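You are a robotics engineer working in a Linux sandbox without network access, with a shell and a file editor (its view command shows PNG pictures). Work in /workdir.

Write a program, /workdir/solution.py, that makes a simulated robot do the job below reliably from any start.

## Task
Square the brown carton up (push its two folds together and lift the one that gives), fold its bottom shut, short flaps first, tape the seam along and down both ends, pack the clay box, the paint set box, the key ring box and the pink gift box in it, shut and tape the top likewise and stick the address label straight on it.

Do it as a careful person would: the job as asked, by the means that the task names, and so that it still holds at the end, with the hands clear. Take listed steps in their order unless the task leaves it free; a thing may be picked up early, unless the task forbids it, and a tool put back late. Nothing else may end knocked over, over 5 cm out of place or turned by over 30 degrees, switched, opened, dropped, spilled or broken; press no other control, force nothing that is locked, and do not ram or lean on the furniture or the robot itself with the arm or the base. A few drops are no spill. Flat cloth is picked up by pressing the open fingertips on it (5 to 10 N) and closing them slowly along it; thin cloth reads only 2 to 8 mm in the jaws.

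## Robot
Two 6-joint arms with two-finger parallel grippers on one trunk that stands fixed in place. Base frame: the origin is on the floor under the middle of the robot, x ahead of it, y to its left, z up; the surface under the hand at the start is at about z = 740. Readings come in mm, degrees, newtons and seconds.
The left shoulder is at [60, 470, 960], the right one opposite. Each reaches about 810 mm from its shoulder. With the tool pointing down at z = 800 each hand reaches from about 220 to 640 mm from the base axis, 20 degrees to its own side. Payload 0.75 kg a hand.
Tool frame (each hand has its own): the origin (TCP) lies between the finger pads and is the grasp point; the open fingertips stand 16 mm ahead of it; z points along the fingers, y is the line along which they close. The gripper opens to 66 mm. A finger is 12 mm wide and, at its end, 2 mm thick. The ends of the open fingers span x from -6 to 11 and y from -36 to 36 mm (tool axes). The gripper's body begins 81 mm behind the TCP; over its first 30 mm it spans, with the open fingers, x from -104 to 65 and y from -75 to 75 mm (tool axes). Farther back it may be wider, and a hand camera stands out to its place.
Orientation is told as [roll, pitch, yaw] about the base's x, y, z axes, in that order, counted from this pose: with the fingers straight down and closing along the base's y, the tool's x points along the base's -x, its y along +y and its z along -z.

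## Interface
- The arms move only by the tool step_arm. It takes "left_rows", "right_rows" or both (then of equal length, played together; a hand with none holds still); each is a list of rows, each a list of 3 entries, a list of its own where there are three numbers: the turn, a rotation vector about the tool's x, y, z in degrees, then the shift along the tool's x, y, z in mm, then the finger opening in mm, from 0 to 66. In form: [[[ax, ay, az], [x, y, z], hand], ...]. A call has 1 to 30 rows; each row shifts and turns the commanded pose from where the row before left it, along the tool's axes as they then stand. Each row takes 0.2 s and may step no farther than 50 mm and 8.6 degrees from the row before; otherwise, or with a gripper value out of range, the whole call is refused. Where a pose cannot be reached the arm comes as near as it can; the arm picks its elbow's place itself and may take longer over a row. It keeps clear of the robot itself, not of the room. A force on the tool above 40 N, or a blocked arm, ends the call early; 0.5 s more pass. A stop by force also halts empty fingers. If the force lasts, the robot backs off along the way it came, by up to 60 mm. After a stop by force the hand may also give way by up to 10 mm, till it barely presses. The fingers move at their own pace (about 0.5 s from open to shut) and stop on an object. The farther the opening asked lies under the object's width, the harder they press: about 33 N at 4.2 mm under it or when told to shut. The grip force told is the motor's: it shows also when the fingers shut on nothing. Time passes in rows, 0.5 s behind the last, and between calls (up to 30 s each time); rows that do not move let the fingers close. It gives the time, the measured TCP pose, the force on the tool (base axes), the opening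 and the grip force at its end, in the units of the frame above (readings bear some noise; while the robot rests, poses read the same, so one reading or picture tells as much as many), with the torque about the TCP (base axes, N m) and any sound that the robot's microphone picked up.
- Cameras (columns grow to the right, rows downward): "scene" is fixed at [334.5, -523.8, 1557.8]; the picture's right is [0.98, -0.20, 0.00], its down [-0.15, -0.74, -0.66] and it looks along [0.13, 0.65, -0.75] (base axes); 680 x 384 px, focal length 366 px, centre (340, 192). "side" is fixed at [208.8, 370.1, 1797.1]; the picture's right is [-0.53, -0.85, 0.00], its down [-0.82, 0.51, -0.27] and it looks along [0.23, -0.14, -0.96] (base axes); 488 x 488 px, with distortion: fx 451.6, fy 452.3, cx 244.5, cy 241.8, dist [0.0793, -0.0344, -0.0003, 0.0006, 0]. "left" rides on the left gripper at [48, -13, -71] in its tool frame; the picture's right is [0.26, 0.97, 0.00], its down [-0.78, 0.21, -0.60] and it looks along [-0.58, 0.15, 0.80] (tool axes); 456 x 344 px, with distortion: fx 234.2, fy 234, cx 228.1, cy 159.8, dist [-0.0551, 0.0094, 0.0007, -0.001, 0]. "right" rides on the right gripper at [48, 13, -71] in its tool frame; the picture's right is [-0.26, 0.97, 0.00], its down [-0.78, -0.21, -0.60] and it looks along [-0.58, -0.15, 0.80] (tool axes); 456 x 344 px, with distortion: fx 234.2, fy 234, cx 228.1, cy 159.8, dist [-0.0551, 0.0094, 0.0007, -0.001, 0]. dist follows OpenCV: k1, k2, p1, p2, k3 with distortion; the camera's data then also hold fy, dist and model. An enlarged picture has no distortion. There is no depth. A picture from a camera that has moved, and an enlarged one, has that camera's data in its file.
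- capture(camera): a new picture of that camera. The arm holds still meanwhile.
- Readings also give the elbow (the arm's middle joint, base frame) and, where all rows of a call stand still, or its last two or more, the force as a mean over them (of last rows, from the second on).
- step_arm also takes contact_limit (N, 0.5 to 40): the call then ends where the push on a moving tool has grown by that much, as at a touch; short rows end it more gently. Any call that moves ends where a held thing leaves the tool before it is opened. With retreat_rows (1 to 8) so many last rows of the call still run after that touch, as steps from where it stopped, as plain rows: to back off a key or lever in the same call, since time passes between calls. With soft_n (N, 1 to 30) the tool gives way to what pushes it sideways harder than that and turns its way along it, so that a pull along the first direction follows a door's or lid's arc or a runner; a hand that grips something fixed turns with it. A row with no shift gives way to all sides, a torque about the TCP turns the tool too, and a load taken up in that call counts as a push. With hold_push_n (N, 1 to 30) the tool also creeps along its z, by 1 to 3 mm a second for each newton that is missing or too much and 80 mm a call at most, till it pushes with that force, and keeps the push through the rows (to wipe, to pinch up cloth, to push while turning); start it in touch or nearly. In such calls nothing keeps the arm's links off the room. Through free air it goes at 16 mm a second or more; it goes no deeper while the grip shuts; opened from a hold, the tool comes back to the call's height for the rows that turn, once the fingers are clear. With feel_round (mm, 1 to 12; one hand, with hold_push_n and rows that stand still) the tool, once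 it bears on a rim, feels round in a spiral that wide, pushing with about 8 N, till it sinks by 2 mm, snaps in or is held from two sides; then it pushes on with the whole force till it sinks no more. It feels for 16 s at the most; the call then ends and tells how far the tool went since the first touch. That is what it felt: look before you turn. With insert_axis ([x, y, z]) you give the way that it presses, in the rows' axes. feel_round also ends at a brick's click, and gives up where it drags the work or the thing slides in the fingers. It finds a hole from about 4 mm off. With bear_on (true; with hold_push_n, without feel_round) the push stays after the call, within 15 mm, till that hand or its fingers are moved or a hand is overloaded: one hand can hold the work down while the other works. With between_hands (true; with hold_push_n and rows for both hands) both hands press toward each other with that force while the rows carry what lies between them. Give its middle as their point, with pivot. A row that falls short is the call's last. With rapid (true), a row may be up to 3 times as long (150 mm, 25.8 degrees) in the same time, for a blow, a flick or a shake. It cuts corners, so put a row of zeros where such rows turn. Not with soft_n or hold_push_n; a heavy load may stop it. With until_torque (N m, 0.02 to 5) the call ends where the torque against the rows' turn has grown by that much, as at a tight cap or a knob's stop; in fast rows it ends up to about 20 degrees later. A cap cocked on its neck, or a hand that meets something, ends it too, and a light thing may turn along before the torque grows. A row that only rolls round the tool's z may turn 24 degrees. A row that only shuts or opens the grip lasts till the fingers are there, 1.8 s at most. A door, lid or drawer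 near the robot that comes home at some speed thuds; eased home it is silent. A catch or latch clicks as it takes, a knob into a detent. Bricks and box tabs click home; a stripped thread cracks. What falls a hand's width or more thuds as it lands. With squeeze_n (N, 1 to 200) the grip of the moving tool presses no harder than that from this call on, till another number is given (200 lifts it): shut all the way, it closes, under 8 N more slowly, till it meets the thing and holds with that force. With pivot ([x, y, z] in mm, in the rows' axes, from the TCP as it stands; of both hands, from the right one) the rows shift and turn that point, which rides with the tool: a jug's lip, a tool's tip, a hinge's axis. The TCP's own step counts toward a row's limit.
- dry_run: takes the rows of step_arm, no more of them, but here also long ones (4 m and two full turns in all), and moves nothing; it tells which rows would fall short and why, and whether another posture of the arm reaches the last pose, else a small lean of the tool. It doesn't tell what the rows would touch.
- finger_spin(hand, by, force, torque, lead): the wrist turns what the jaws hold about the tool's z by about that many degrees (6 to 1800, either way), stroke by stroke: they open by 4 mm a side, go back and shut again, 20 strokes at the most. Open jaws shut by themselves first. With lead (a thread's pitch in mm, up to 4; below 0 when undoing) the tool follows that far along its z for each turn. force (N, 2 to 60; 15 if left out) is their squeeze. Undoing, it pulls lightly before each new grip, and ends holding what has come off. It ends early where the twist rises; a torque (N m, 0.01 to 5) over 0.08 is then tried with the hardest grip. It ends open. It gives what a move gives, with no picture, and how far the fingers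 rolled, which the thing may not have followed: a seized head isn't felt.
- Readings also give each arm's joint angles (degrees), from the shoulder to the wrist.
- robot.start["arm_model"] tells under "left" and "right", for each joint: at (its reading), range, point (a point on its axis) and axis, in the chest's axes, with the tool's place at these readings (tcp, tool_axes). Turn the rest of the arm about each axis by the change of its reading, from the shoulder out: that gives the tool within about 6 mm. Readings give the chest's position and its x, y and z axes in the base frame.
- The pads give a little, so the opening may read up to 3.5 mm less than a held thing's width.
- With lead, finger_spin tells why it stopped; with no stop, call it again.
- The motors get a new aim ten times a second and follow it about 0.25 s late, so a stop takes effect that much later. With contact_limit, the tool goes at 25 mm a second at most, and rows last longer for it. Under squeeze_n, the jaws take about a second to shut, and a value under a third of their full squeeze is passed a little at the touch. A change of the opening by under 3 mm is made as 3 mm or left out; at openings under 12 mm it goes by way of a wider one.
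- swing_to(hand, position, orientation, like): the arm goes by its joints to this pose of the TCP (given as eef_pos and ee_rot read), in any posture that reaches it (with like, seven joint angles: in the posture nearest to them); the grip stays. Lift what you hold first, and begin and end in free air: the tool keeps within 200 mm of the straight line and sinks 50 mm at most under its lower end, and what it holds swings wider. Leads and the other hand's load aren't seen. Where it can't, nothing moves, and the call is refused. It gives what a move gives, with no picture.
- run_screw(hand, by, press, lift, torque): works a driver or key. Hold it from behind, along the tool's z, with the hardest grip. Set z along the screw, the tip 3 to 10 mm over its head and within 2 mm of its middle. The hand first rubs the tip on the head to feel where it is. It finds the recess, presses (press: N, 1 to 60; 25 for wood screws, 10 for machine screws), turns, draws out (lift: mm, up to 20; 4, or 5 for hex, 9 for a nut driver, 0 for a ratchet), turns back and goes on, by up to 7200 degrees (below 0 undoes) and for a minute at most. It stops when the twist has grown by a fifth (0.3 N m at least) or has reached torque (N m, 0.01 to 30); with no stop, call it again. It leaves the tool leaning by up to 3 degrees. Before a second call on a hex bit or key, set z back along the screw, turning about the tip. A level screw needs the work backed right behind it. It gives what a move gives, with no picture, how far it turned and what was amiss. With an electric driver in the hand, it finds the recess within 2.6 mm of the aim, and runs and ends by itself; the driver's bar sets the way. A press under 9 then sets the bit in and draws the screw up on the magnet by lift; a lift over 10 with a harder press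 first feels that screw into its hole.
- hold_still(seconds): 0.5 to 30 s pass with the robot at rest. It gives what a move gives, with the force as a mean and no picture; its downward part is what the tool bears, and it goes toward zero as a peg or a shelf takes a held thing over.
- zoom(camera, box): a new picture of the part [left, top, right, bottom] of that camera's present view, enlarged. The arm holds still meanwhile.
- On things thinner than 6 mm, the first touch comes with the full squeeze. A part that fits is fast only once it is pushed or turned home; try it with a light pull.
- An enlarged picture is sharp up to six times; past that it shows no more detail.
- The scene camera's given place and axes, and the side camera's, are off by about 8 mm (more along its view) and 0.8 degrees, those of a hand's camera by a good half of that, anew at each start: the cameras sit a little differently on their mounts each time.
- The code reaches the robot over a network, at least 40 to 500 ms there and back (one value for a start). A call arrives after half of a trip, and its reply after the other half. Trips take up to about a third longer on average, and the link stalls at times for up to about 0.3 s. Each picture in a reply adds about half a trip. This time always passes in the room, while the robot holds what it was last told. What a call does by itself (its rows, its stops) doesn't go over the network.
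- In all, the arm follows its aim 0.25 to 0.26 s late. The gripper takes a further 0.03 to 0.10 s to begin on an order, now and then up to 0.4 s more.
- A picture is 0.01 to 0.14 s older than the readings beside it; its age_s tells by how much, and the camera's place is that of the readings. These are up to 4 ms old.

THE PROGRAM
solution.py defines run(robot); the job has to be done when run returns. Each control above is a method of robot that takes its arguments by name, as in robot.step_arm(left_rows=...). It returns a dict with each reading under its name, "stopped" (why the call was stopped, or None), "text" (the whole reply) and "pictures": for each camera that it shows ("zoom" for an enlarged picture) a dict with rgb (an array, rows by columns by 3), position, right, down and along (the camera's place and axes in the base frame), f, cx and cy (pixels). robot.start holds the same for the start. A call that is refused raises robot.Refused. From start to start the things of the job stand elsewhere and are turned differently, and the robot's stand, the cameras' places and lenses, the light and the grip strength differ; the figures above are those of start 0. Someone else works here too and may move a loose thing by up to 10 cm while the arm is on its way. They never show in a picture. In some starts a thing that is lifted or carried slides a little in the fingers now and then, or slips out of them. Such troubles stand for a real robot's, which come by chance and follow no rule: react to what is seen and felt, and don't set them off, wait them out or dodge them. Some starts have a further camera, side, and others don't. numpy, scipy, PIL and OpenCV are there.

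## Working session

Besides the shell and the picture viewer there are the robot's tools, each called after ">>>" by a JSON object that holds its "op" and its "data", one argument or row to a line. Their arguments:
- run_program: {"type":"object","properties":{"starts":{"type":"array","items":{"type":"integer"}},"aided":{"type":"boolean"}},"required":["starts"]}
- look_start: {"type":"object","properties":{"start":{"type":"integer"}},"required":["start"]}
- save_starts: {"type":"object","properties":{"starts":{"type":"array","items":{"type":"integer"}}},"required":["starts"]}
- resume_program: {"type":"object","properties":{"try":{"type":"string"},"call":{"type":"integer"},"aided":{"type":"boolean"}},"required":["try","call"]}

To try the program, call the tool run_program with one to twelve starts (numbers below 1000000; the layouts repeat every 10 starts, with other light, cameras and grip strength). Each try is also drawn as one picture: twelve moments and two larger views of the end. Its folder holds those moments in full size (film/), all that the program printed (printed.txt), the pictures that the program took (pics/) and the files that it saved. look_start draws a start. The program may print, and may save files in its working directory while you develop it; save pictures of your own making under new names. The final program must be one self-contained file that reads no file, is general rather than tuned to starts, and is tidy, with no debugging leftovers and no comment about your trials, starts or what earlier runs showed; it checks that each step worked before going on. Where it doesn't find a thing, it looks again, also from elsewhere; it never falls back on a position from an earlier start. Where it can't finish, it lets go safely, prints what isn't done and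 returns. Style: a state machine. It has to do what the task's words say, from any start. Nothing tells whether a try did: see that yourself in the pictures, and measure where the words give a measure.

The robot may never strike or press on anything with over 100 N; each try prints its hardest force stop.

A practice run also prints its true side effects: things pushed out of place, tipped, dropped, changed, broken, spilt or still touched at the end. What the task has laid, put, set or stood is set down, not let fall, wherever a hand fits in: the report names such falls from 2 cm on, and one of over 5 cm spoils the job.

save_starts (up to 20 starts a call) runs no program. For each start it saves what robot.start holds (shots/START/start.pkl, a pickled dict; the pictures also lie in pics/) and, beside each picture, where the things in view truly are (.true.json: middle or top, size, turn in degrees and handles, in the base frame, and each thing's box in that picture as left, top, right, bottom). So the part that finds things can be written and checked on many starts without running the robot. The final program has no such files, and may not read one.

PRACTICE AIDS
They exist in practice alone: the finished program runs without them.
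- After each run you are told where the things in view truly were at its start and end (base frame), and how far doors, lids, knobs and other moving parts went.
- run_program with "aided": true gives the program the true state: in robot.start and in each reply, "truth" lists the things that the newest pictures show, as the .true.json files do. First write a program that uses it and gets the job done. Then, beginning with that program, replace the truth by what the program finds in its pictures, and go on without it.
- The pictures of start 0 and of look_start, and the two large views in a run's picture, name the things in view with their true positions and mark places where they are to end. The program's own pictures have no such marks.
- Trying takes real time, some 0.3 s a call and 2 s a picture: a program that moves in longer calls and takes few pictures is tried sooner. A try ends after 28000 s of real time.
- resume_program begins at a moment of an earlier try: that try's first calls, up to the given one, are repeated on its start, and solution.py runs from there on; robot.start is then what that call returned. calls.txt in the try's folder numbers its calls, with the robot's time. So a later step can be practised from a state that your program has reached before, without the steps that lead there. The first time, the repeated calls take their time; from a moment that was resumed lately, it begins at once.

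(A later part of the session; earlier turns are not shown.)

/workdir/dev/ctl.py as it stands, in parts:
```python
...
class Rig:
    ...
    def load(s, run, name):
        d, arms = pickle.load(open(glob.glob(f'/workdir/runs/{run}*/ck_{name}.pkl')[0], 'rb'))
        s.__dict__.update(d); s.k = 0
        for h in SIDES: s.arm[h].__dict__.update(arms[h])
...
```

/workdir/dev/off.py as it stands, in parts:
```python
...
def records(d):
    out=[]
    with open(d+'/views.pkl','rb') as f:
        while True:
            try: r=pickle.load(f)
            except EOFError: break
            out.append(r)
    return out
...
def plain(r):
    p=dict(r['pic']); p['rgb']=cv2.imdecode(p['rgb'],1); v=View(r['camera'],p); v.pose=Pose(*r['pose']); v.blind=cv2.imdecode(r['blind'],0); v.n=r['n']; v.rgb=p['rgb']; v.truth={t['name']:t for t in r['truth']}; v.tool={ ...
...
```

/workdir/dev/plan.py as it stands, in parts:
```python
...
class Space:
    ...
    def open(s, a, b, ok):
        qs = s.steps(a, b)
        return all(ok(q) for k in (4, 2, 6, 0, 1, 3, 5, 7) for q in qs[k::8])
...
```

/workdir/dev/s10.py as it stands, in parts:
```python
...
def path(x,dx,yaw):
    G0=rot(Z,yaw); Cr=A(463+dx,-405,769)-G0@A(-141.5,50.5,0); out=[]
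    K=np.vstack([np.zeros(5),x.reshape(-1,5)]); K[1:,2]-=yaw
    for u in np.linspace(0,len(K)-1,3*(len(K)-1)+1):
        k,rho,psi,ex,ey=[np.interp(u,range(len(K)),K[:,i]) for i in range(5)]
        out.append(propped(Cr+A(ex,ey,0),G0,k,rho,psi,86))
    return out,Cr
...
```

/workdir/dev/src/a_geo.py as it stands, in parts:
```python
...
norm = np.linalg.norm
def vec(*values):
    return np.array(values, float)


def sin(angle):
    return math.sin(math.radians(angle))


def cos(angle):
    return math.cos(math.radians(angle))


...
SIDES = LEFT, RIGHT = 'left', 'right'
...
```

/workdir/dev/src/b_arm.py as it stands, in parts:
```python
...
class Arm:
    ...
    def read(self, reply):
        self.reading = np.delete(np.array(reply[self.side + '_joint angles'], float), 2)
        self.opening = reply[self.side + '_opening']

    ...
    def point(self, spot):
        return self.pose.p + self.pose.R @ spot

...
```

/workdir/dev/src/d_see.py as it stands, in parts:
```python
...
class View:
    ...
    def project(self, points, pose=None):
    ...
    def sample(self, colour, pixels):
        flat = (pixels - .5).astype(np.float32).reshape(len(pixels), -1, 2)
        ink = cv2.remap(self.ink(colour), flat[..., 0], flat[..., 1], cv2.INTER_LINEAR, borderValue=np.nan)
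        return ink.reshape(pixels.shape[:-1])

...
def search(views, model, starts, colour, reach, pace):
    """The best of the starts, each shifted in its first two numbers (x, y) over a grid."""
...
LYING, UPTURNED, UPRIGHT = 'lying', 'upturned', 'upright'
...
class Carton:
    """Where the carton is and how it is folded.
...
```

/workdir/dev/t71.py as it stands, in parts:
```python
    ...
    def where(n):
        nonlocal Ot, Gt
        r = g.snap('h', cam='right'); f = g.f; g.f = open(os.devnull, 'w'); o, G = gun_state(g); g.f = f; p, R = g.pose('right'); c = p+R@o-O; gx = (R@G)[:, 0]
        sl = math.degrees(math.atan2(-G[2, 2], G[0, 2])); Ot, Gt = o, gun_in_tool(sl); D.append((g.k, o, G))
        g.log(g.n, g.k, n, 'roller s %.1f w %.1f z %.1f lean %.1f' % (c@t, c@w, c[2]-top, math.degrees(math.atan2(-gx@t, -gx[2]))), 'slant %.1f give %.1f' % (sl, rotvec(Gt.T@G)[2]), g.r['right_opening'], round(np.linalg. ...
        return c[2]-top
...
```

```bash
cd /workdir; cat > /tmp/verify.py <<'EOF'
import sys,glob,cv2,numpy as np,json,os
run=sys.argv[1]; starts=sys.argv[2].split(',')
def crop(f,pt,size,out=250,down=None):
    j=json.load(open(f[:-3]+'json')); im=cv2.imread(f)
    R=np.array([j['right'],j['down'],j['along']]); p=np.array(j['position'])
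    K=np.array([[j['f'],0,j['cx']],[0,j.get('fy',j['f']),j['cy']],[0,0,1]])
    z=np.array(pt)-p; d=np.linalg.norm(z); z/=d
    dn=np.array([0,0,-1.]) if down is None else np.array(down,float)
    x=np.cross(dn,z); x/=np.linalg.norm(x); y=np.cross(z,x)
    K2=np.array([[out*d/size,0,out/2],[0,out*d/size,out/2],[0,0,1]])
    m=cv2.initUndistortRectifyMap(K,np.array(j.get('dist',[0]*5),float),np.array([x,y,z])@R.T,K2,(out,out),cv2.CV_32FC1)
    im=cv2.remap(im,*m,cv2.INTER_CUBIC); g=150/max(40,np.percentile(im,75)); im=(im*min(2,max(1,g))).clip(0,255).astype(np.uint8)
    cv2.putText(im,os.path.basename(f)[:-4],(3,out-5),0,.4,(0,255,255),1); return im
rows=[]
for st in starts:
    d=f'/workdir/runs/{run}_start{st}'
    F=sorted(glob.glob(d+'/pics/*.png'),key=lambda f:int(os.path.basename(f).split('_')[0]))
    k=[os.path.basename(f).split('_')[1][0] for f in F]; s=''.join(k)
    J=[json.load(open(f[:-3]+'json')) for f in F]
    def aim(i,z):
        p=np.array(J[i]['position']); a=np.array(J[i]['along']); a=a*np.cos(.227)-np.array(J[i]['down'])*np.sin(.227); return p+a*(z-p[2])/a[2], (z-p[2])/a[2]
    # end views: a left then a right picture after zooms, both about 270 mm from the carton's top
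    ends={0:None,1:None}
    for i in range(20,len(F)-1):
        if s[i-1:i+2]=='zlr':
            for e,z in ((0,910),(1,835)):
                if all(abs(aim(n,z)[1]-270)<25 for n in (i,i+1)): ends[e]=i
    ims=[]
    for e,z in ((0,910),(1,835)):
        i=ends[e]
        for n in (i,i+1):
            pt=aim(n,z)[0]; p=np.array(J[n]['position']); h=(pt-p)*(1,1,0); h/=np.linalg.norm(h)
            ims.append(crop(F[n],pt+h*25,300))
    # last packing view: the last lone left picture before the top is taped
    lone=[i for i in range(ends[0],ends[1]) if s[i-2:i+2] in('lzll','zzll') and abs(aim(i,871)[1]-390)<25]
    i=lone[-1]; ims.append(crop(F[i],aim(i,871)[0]-(0,0,60),330))
    i=len(s)-1-s[::-1].index('l'); ims.append(crop(F[i],(415,-33+35*(int(st)%10==5),845),290,down=(.63,.78,0)))
    cv2.putText(ims[0],st,(5,22),0,.7,(0,255,255),2); rows.append(np.hstack(ims))
cv2.imwrite('/workdir/pics/m.png',np.vstack(rows))
EOF
python3 /tmp/verify.py 122 99,120,110,111,112,113
```

```text
Traceback (most recent call last):
  File "/tmp/verify.py", line 31, in <module>
    for n in (i,i+1):
                ~^~
TypeError: unsupported operand type(s) for +: 'NoneType' and 'int'
```

View /workdir/pics/m.png

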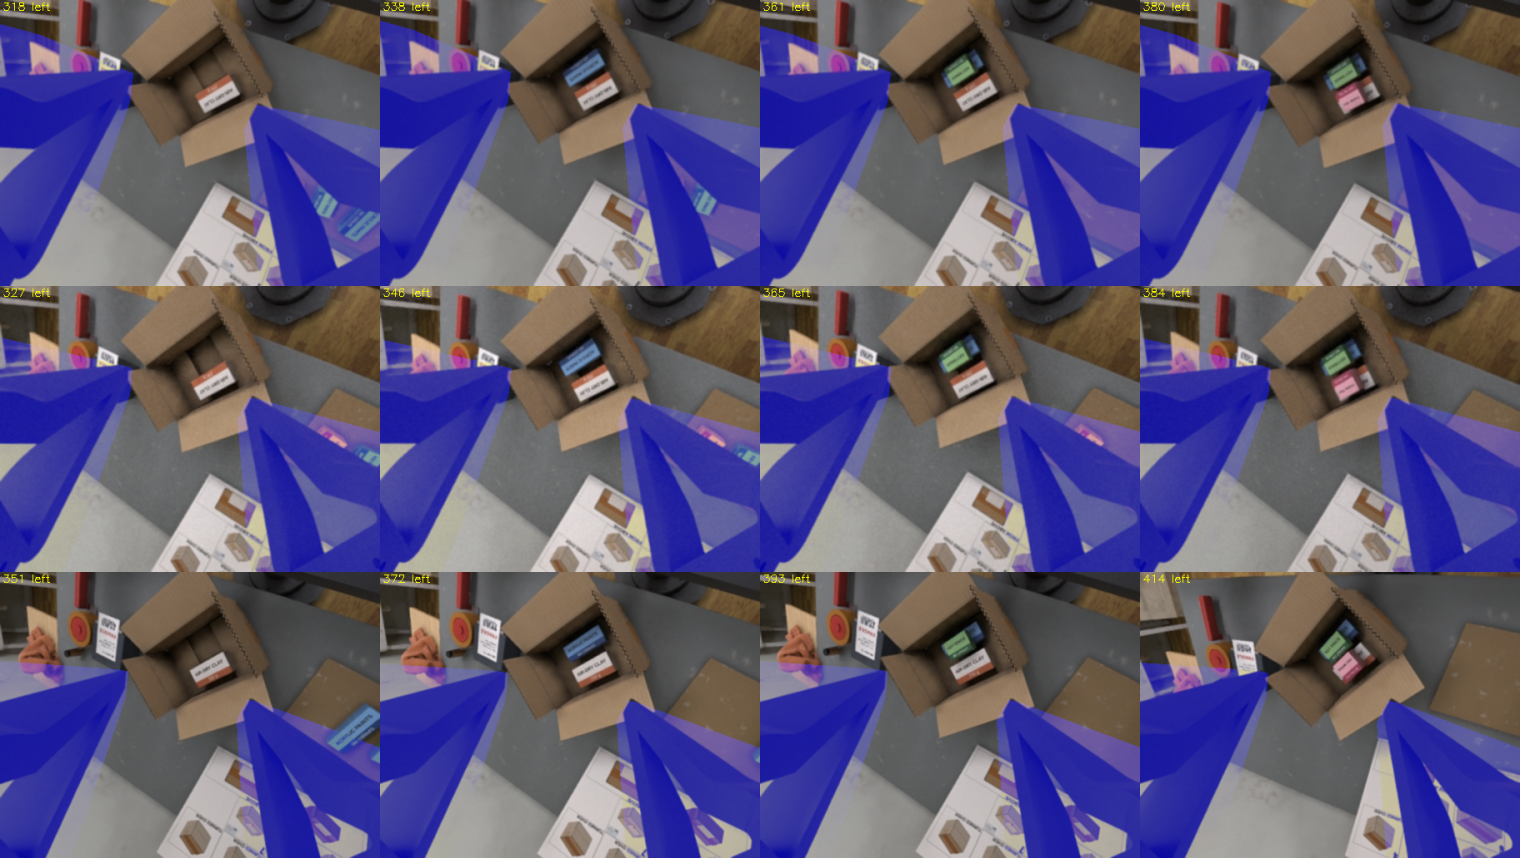

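```bash
cd /workdir; python3 - <<'EOF'
s=open('/tmp/verify.py').read()
s=s.replace("all(abs(aim(n,z)[1]-270)<25 for n in (i,i+1))","all(abs(J[n]['position'][2]-z-191)<30 for n in (i,i+1))")
s=s.replace(" and abs(aim(i,871)[1]-390)<25]"," and abs(J[i]['position'][2]-1215)<30]")
open('/tmp/verify.py','w').write(s)
EOF
python3 /tmp/verify.py 122 99,120,110,111,112,113 && echo ok
```

```text
ok
```

View /workdir/pics/m.png

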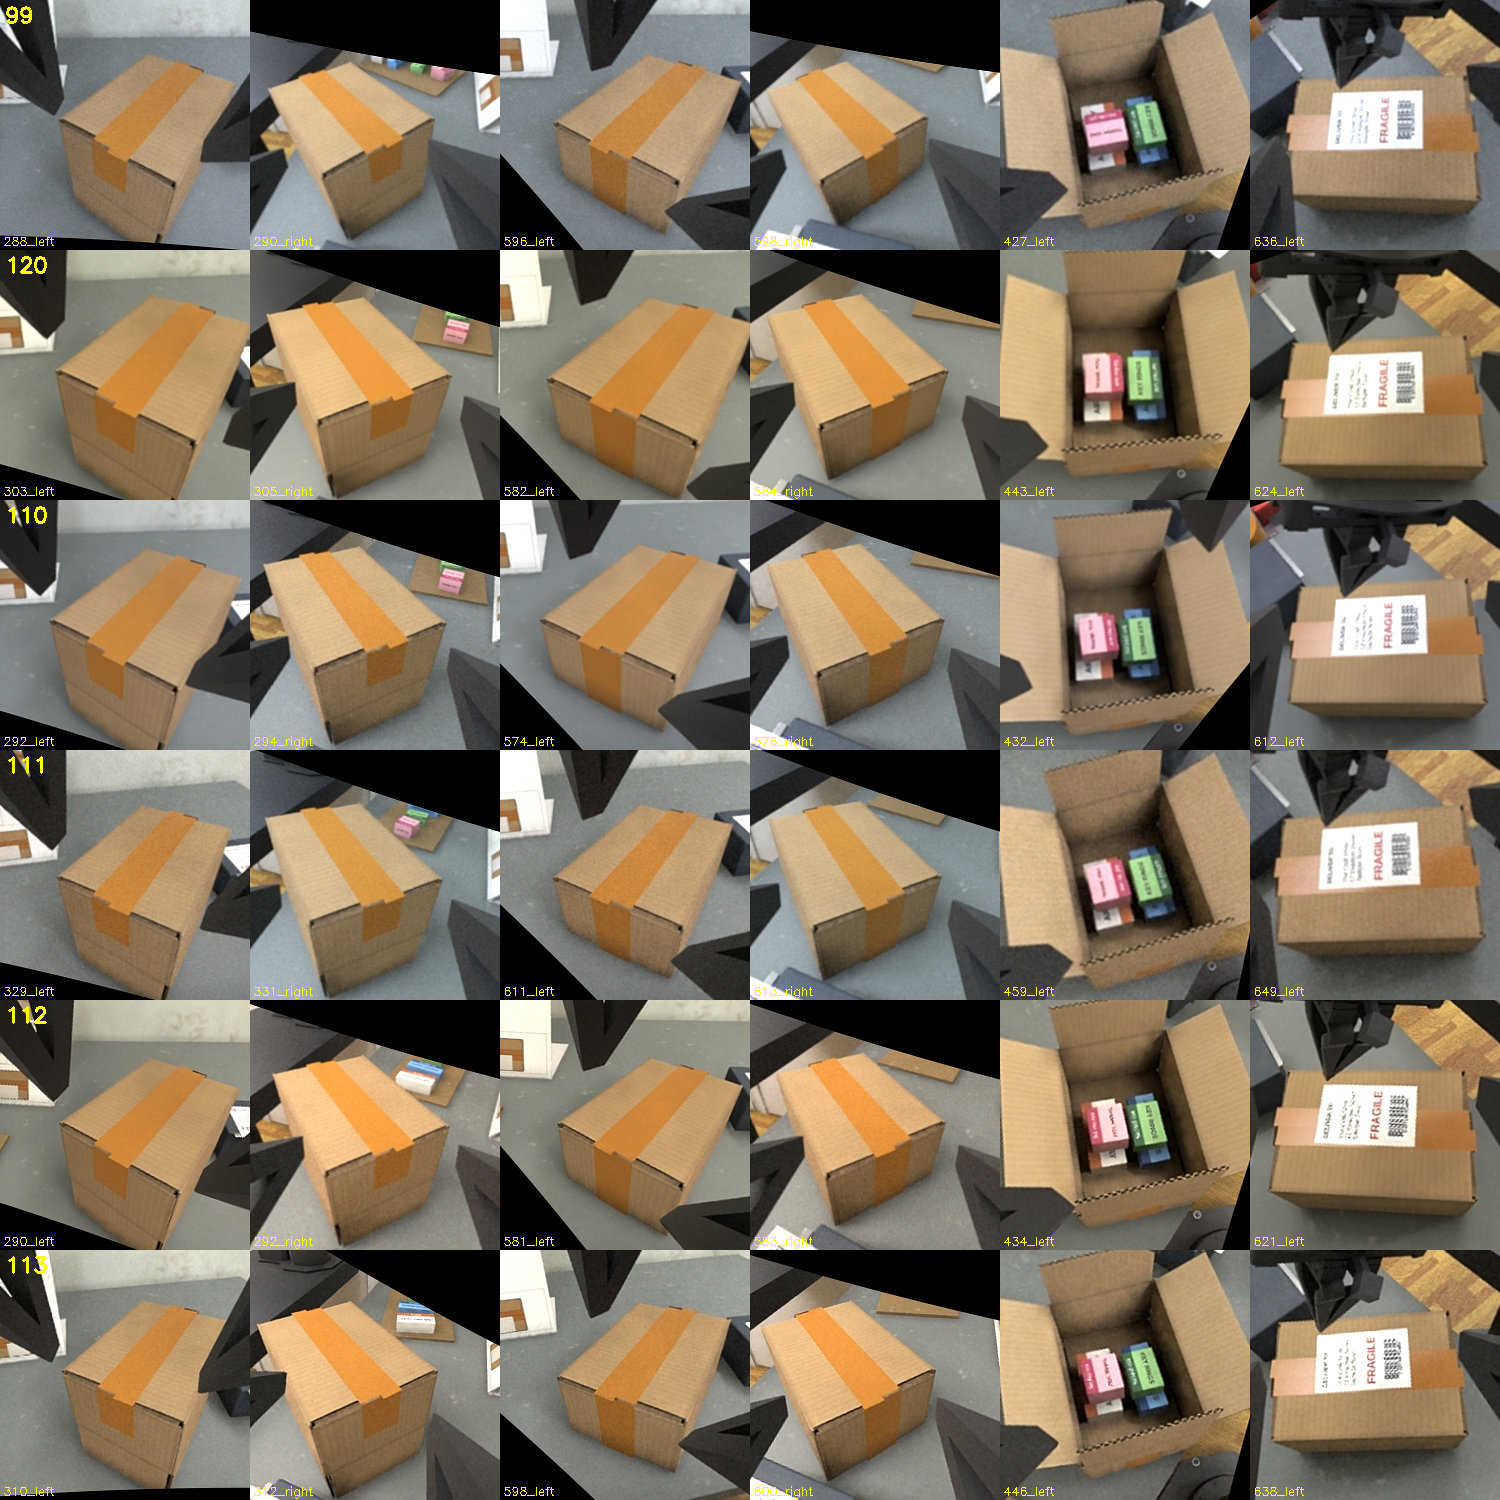

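```bash
cd /workdir; python3 /tmp/verify.py 122 114,115,116,117,118,119 && echo ok
```

```text
ok
```

View /workdir/pics/m.png

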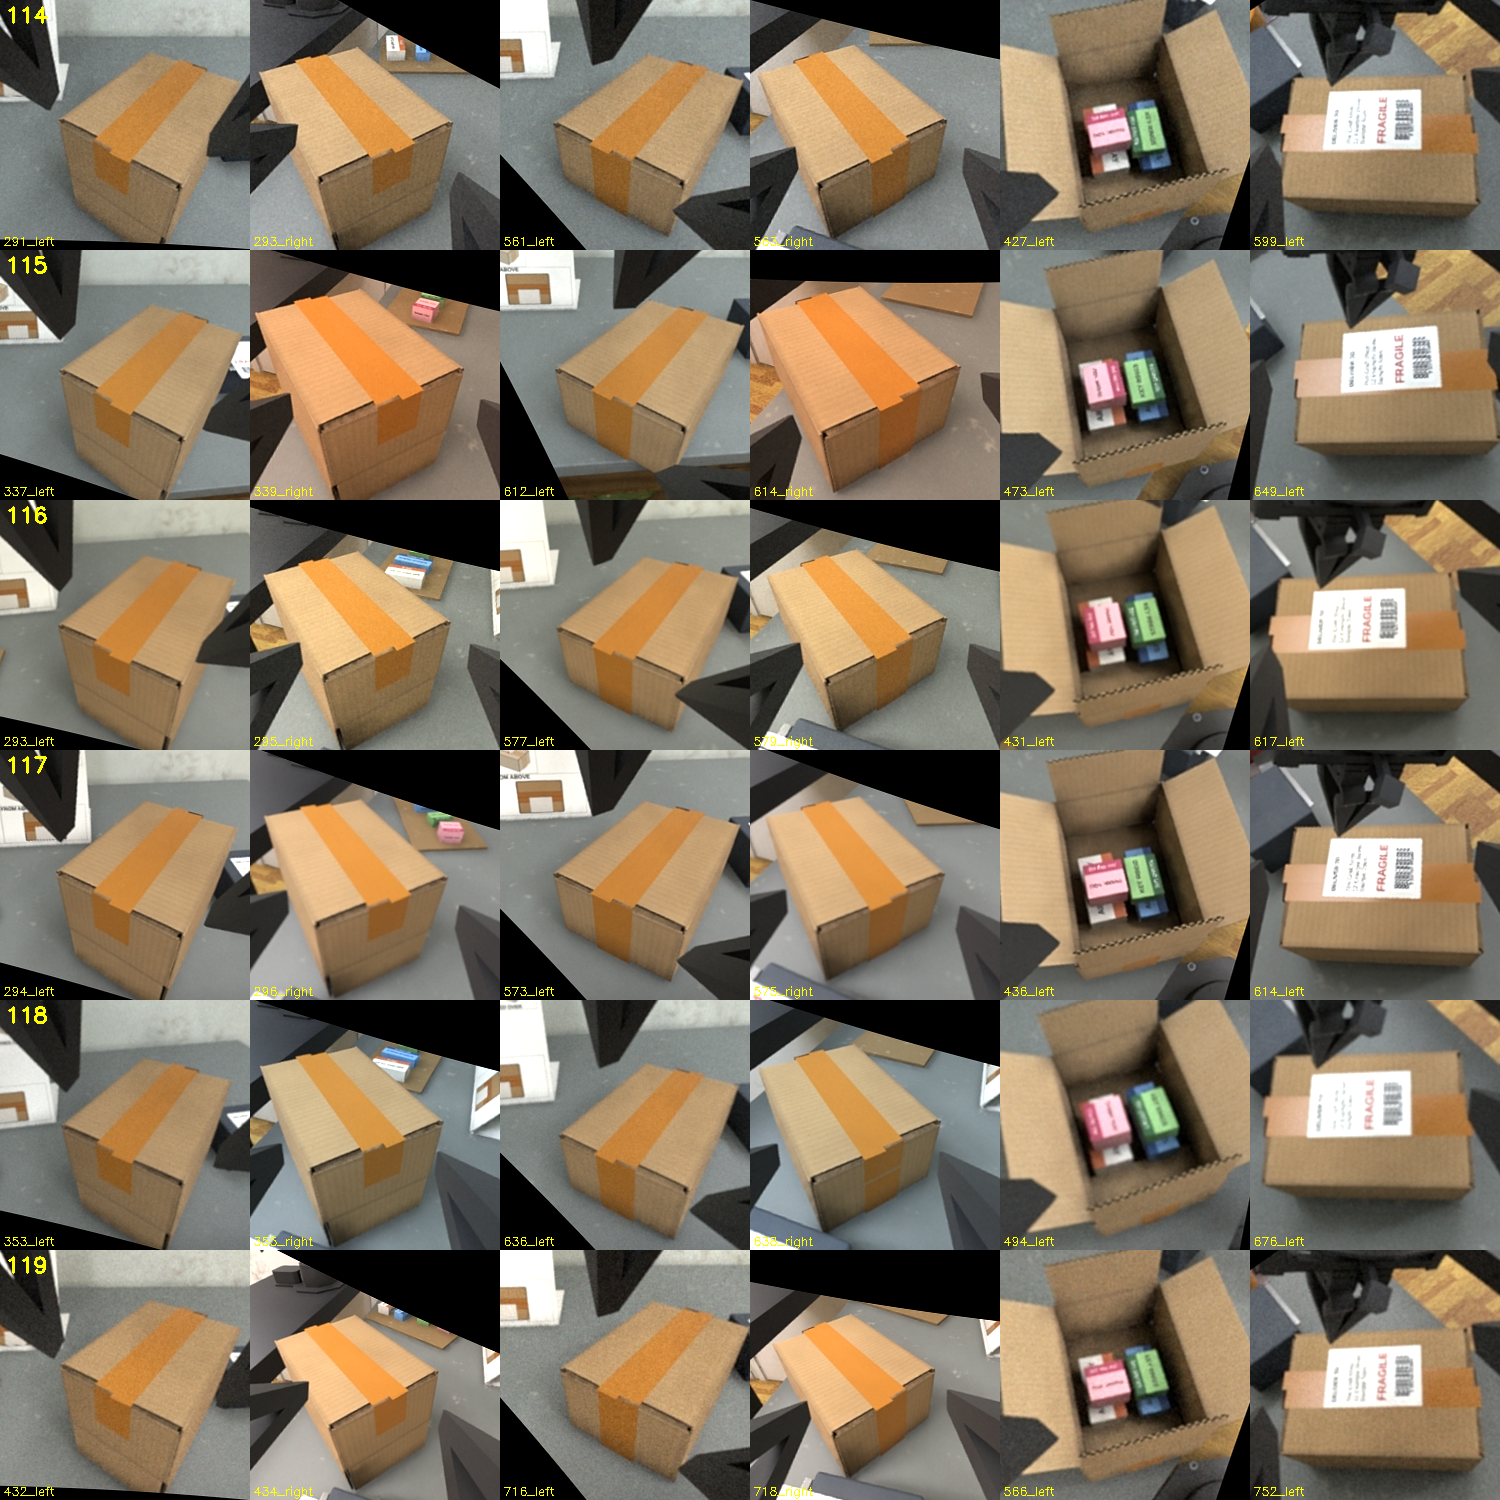

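```bash
cd /workdir; python3 - <<'EOF'
import cv2,numpy as np,glob,json,os
src=open('/tmp/verify.py').read().split("rows=[]")[0].replace("run=sys.argv[1]; starts=sys.argv[2].split(',')","")
exec(src)
ims=[]
for st,n in ((118,638),(117,575),(114,563)):
    f=f'/workdir/runs/122_start{st}/pics/{n}_right.png'
    ims.append(crop(f,(505,-105,800),170,480))
cv2.imwrite('/workdir/pics/m.png',np.hstack(ims))
EOF
ls runs/122_start118/pics | grep png | tail -22 | tr '\n' ' '
```

```text
571_left.png 576_left.png 625_right.png 627_left.png 630_right.png 631_zoom.png 632_zoom.png 633_zoom.png 634_zoom.png 636_left.png 638_right.png 640_left.png 642_right.png 643_zoom.png 644_zoom.png 646_right.png 665_left.png 666_zoom.png 667_zoom.png 676_left.png 677_zoom.png 678_zoom.png 
```

View /workdir/pics/m.png

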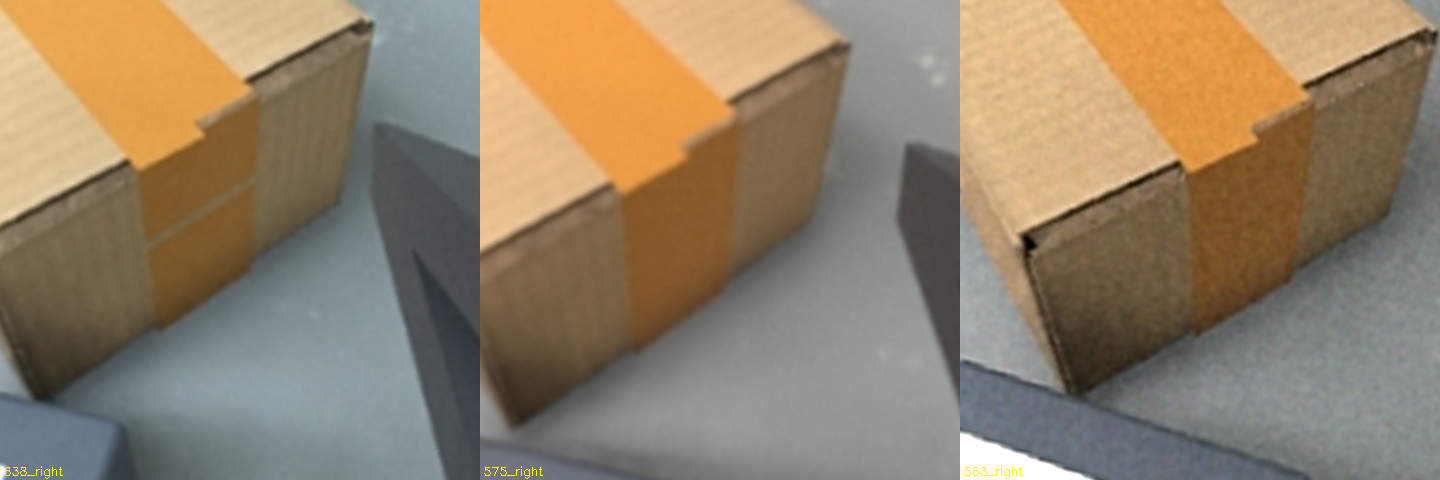

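```bash
cd /workdir; cat > /tmp/prof.py <<'EOF'
exec(open('/workdir/dev/off.py').read())
import re
strips=[]
downs=np.arange(4,70,1.)
for d in sorted(glob.glob('/workdir/runs/1[12][016]_start*')):
    if not os.path.exists(d+'/views.pkl'): continue
    R=[r for r in records(d) if r['state']=='inspect_tape']
    L=open(d+'/log.txt').read().split('\n')
    gl=[i for i,l in enumerate(L) if ' gaps ' in l and 'FAILED' not in l]
    for gi in gl:
        n=int(L[gi].split()[0])
        ln=[l for l in L[:gi] if re.match(r'\d+ +fit \d+ \[',l)][-1]
        x=[float(a) for a in re.search(r'\[([^\]]*)\]',ln).group(1).split()]
        stance=UPRIGHT if any('STATE flip' in l for l in L[:gi]) else UPTURNED
        if stance!=UPRIGHT: continue
        c=Carton(stance,*x); V=[plain(r) for r in R if n-4<=r['n']<=n and r['camera'] in SIDES][-2:]
        out=[]
        for v,end in zip(V,(1,-1)):
            P=c.point(113.5*end,vec(-12,-7,7,12,-48,-40,40,48)[None,:,None],c.top-downs[:,None,None])
            w=v.sample(warmth,v.project(P)); ex=w[:,:4].mean(1)-np.median(w[:,4:],1)
            m=(downs>=30)&(downs<=56); k=np.nanargmin(np.where(m,ex,9))
            out.append('min %.3f @%d med %.3f ratio %.2f'%(ex[k],downs[k],np.nanmedian(ex[m]),ex[k]/np.nanmedian(ex[m])))
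        print(d[14:].ljust(13),L[gi].split()[-1],' | '.join(out))
EOF
python3 /tmp/prof.py
```

```text
111_start60   0 min 0.192 @39 med 0.193 ratio 0.99 | min 0.143 @41 med 0.150 ratio 0.96
111_start61   0 min 0.179 @42 med 0.181 ratio 0.99 | min 0.161 @44 med 0.163 ratio 0.99
111_start62   0 min 0.188 @44 med 0.191 ratio 0.98 | min 0.154 @41 med 0.158 ratio 0.98
111_start63   0 min 0.193 @46 med 0.200 ratio 0.97 | min 0.148 @41 med 0.151 ratio 0.98
111_start65   0 min 0.195 @46 med 0.198 ratio 0.99 | min 0.158 @51 med 0.159 ratio 0.99
111_start66   0 min 0.206 @42 med 0.212 ratio 0.97 | min 0.153 @56 med 0.156 ratio 0.98
111_start67   0 min 0.194 @46 med 0.196 ratio 0.99 | min 0.153 @39 med 0.157 ratio 0.97
116_start80   0 min 0.183 @35 med 0.186 ratio 0.98 | min 0.151 @44 med 0.153 ratio 0.99
116_start81   0 min 0.197 @49 med 0.202 ratio 0.98 | min 0.160 @32 med 0.162 ratio 0.99
116_start82   0 min 0.197 @45 med 0.199 ratio 0.99 | min 0.154 @40 med 0.159 ratio 0.97
116_start83   0 min 0.197 @55 med 0.200 ratio 0.98 | min 0.154 @35 med 0.159 ratio 0.96
116_start84   0 min 0.190 @43 med 0.194 ratio 0.98 | min 0.147 @41 med 0.152 ratio 0.97
116_start87   0 min 0.193 @38 med 0.199 ratio 0.97 | min 0.152 @56 med 0.156 ratio 0.98
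116_start88   0 min 0.203 @48 med 0.209 ratio 0.97 | min 0.160 @40 med 0.163 ratio 0.98
116_start89   0 min 0.189 @45 med 0.194 ratio 0.97 | min 0.152 @39 med 0.158 ratio 0.96
121_start105  0 min 0.196 @56 med 0.210 ratio 0.93 | min 0.156 @31 med 0.160 ratio 0.98
121_start108  0 min 0.200 @56 med 0.205 ratio 0.97 | min 0.152 @39 med 0.160 ratio 0.95
121_start90   0 min 0.194 @44 med 0.199 ratio 0.98 | min 0.147 @38 med 0.150 ratio 0.98
121_start91   0 min 0.065 @44 med 0.185 ratio 0.35 | min 0.150 @37 med 0.155 ratio 0.97
121_start92   0 min 0.192 @51 med 0.198 ratio 0.97 | min 0.151 @56 med 0.154 ratio 0.98
121_start93   0 min 0.183 @38 med 0.190 ratio 0.96 | min 0.155 @56 med 0.159 ratio 0.97
121_start94   0 min 0.188 @46 med 0.196 ratio 0.96 | min 0.148 @44 med 0.151 ratio 0.98
121_start95   0 min 0.194 @41 med 0.200 ratio 0.97 | min 0.158 @47 med 0.159 ratio 0.99
121_start96   0 min 0.197 @48 med 0.202 ratio 0.98 | min 0.159 @56 med 0.163 ratio 0.97
121_start97   0 min 0.192 @43 med 0.197 ratio 0.97 | min 0.144 @56 med 0.152 ratio 0.94
121_start98   0 min 0.197 @34 med 0.200 ratio 0.99 | min 0.152 @46 med 0.156 ratio 0.98
```

```bash
cd /workdir; show(){ awk -v s="$2" '/STATE flip/{f=1} f&&$0~"STATE "s{p=1;next} p&&/STATE/{exit} p&&/roller/{print}' runs/$1/log.txt | awk '/push 5.6/||/RIP/' | cut -c1-125; }; echo 91 last; show 121_start91 tape_last_end; echo 90 last; show 121_start90 tape_last_end; echo 91 first; show 121_start91 tape_first_end; echo 108 first;  show 121_start108 tape_first_end
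```

```text
91 last
466       roller s 120 w 7 z -13 aim [124.  -11.4  72. ] push 5.6 F 5.0 give -0.0 dq [-0.3  0.3 -0.2] o 21.7  RIP
467       roller s 120 w 7 z -13 aim [123.  -11.3  72. ] push 5.6 F 5.2 give -0.0 dq [-0.2  0.3 -0.4] o 21.7  
470       roller s 119 w -2 z -18 aim [122.4 -19.   70. ] push 5.6 F 5.0 give -0.0 dq [-0.3  0.3 -0.9] o 21.7  RIP
471       roller s 119 w -2 z -18 aim [121.4 -20.1  70. ] push 5.6 F 5.2 give -0.0 dq [-0.2  0.3 -0.8] o 21.7  
474       roller s 119 w 8 z -26 aim [120.8 -27.1  68. ] push 5.6 F 5.2 give -0.0 dq [-0.2  0.1 -0.4] o 21.7  
477       roller s 117 w -3 z -34 aim [120.1 -32.8  66. ] push 5.6 F 5.1 give -0.0 dq [-0.2  0.3 -0.3] o 21.9  
480       roller s 121 w 9 z -36 aim [119.4 -42.   64. ] push 5.6 F 5.7 give -1.1 dq [ 0.  -0.3 -1.1] o 21.9  
481       roller s 120 w 9 z -37 aim [119.5 -44.4  64. ] push 5.6 F 5.6 give -1.1 dq [ 0.  -0.4 -1.3] o 21.9  
484       roller s 119 w -3 z -49 aim [119.6 -48.1  62. ] push 5.6 F 5.6 give -1.1 dq [-0.   0.5 -0.5] o 21.9  RIP
90 last
471       roller s 119 w 8 z -13 aim [124.  -12.4  72. ] push 5.6 F 4.9 give -0.0 dq [-0.3  0.6 -0.9] o 21.7  
472       roller s 119 w 7 z -12 aim [122.9 -12.5  72. ] push 5.6 F 5.1 give -0.0 dq [-0.2  0.5 -1.1] o 21.9  RIP
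473       roller s 120 w 7 z -15 aim [122.1 -11.1  72. ] push 5.6 F 5.2 give -1.1 dq [-0.2  0.5 -0.1] o 21.9  
476       roller s 118 w -4 z -18 aim [121.5 -17.1  70. ] push 5.6 F 5.2 give -1.1 dq [-0.1  0.2 -0. ] o 22.0  RIP
479       roller s 119 w 8 z -23 aim [121.  -26.2  68. ] push 5.6 F 5.2 give -1.6 dq [-0.2 -0.  -0.5] o 22.0  
482       roller s 118 w -3 z -34 aim [120.4 -30.7  66. ] push 5.6 F 5.2 give -1.6 dq [-0.2  0.7 -0.1] o 22.2  
485       roller s 118 w 6 z -39 aim [119.8 -38.1  64. ] push 5.6 F 5.7 give -2.7 dq [ 0.   0.3 -0.4] o 22.4  RIP
488       roller s 118 w -3 z -46 aim [119.9 -43.5  62. ] push 5.6 F 5.4 give -3.5 dq [-0.1  0.5 -0.1] o 22.6  
91 first
424       roller s -125 w 4 z -50 aim [-125.  -47.  -54.] push 2.0 F 2.4 give 0.0 dq [-0.2  0.3 -0.1] o 21.7  RIP
425       roller s -125 w 4 z -48 aim [-124.   -45.4  -54. ] push 5.6 F 5.9 give 0.0 dq [-0.1  0.4 -0.1] o 21.7  
428       roller s -125 w -6 z -39 aim [-124.5  -38.4  -55.6] push 5.6 F 5.9 give 0.0 dq [-0.1  0.3  0.4] o 21.7  RIP
431       roller s -124 w 6 z -28 aim [-125.   -35.   -57.2] push 5.6 F 5.4 give 0.0 dq [ 0.1 -0.4  0.7] o 21.7  
432       roller s -125 w 7 z -28 aim [-124.7  -38.5  -57.2] push 5.6 F 5.5 give 0.0 dq [ 0.1 -0.7  1. ] o 21.7  
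433       roller s -124 w 7 z -32 aim [-124.5  -41.7  -57.2] push 5.6 F 5.5 give 0.0 dq [ 0.  -0.7  1. ] o 21.7  
436       roller s -124 w -7 z -34 aim [-124.3  -29.   -58.8] push 5.6 F 5.7 give 0.0 dq [-0.   0.3 -0.7] o 21.7  
437       roller s -124 w -6 z -29 aim [-124.5  -24.5  -58.8] push 5.6 F 5.7 give 0.0 dq [-0.   0.3 -0.9] o 21.7  
440       roller s -124 w 6 z -16 aim [-124.6  -20.1  -60.4] push 5.6 F 5.3 give 0.0 dq [ 0.1 -0.2  0.4] o 21.7  RIP
443       roller s -125 w -5 z -15 aim [-124.1  -12.2  -62. ] push 5.6 F 5.8 give 0.0 dq [-0.1  0.6  0.2] o 21.7  
108 first
468       roller s -124 w 5 z -47 aim [-124.   -45.9  -54. ] push 5.6 F 5.8 give 0.0 dq [-0.1  0.3  0.2] o 21.8  RIP
471       roller s -125 w -6 z -39 aim [-124.2  -39.2  -55.6] push 5.6 F 5.8 give 0.0 dq [-0.1  0.1  0. ] o 21.8  RIP
474       roller s -124 w 6 z -28 aim [-124.5  -35.1  -57.2] push 5.6 F 5.3 give 0.0 dq [ 0.1 -0.5  0.5] o 21.8  
475       roller s -123 w 6 z -32 aim [-124.2  -38.1  -57.2] push 5.6 F 5.4 give 0.0 dq [ 0.1 -0.5  0.7] o 21.8  
478       roller s -124 w -7 z -30 aim [-123.9  -27.2  -58.8] push 5.6 F 5.9 give 0.0 dq [-0.1  0.1 -0.6] o 21.8  
481       roller s -123 w 7 z -17 aim [-124.3  -21.6  -60.4] push 5.6 F 5.2 give 0.0 dq [ 0.2 -0.4  0.3] o 21.8  RIP
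484       roller s -124 w -6 z -15 aim [-123.7  -12.3  -62. ] push 5.6 F 5.8 give 0.0 dq [-0.1  0.4 -0.1] o 22.0  
485       roller s -124 w -6 z -15 aim [-124.    -8.9  -62. ] push 5.6 F 5.5 give 1.1 dq [ 0.1  0.4 -0.8] o 22.3  
486       roller s -124 w -6 z -13 aim [-123.8   -4.6  -62. ] push 5.6 F 5.5 give 2.7 dq [ 0.1  0.6 -1.3] o 22.7  
487       roller s -124 w -6 z -9 aim [-123.6   -1.2  -62. ] push 5.6 F 5.5 give 4.3 dq [ 0.1  0.3 -1.5] o 23.2  
```

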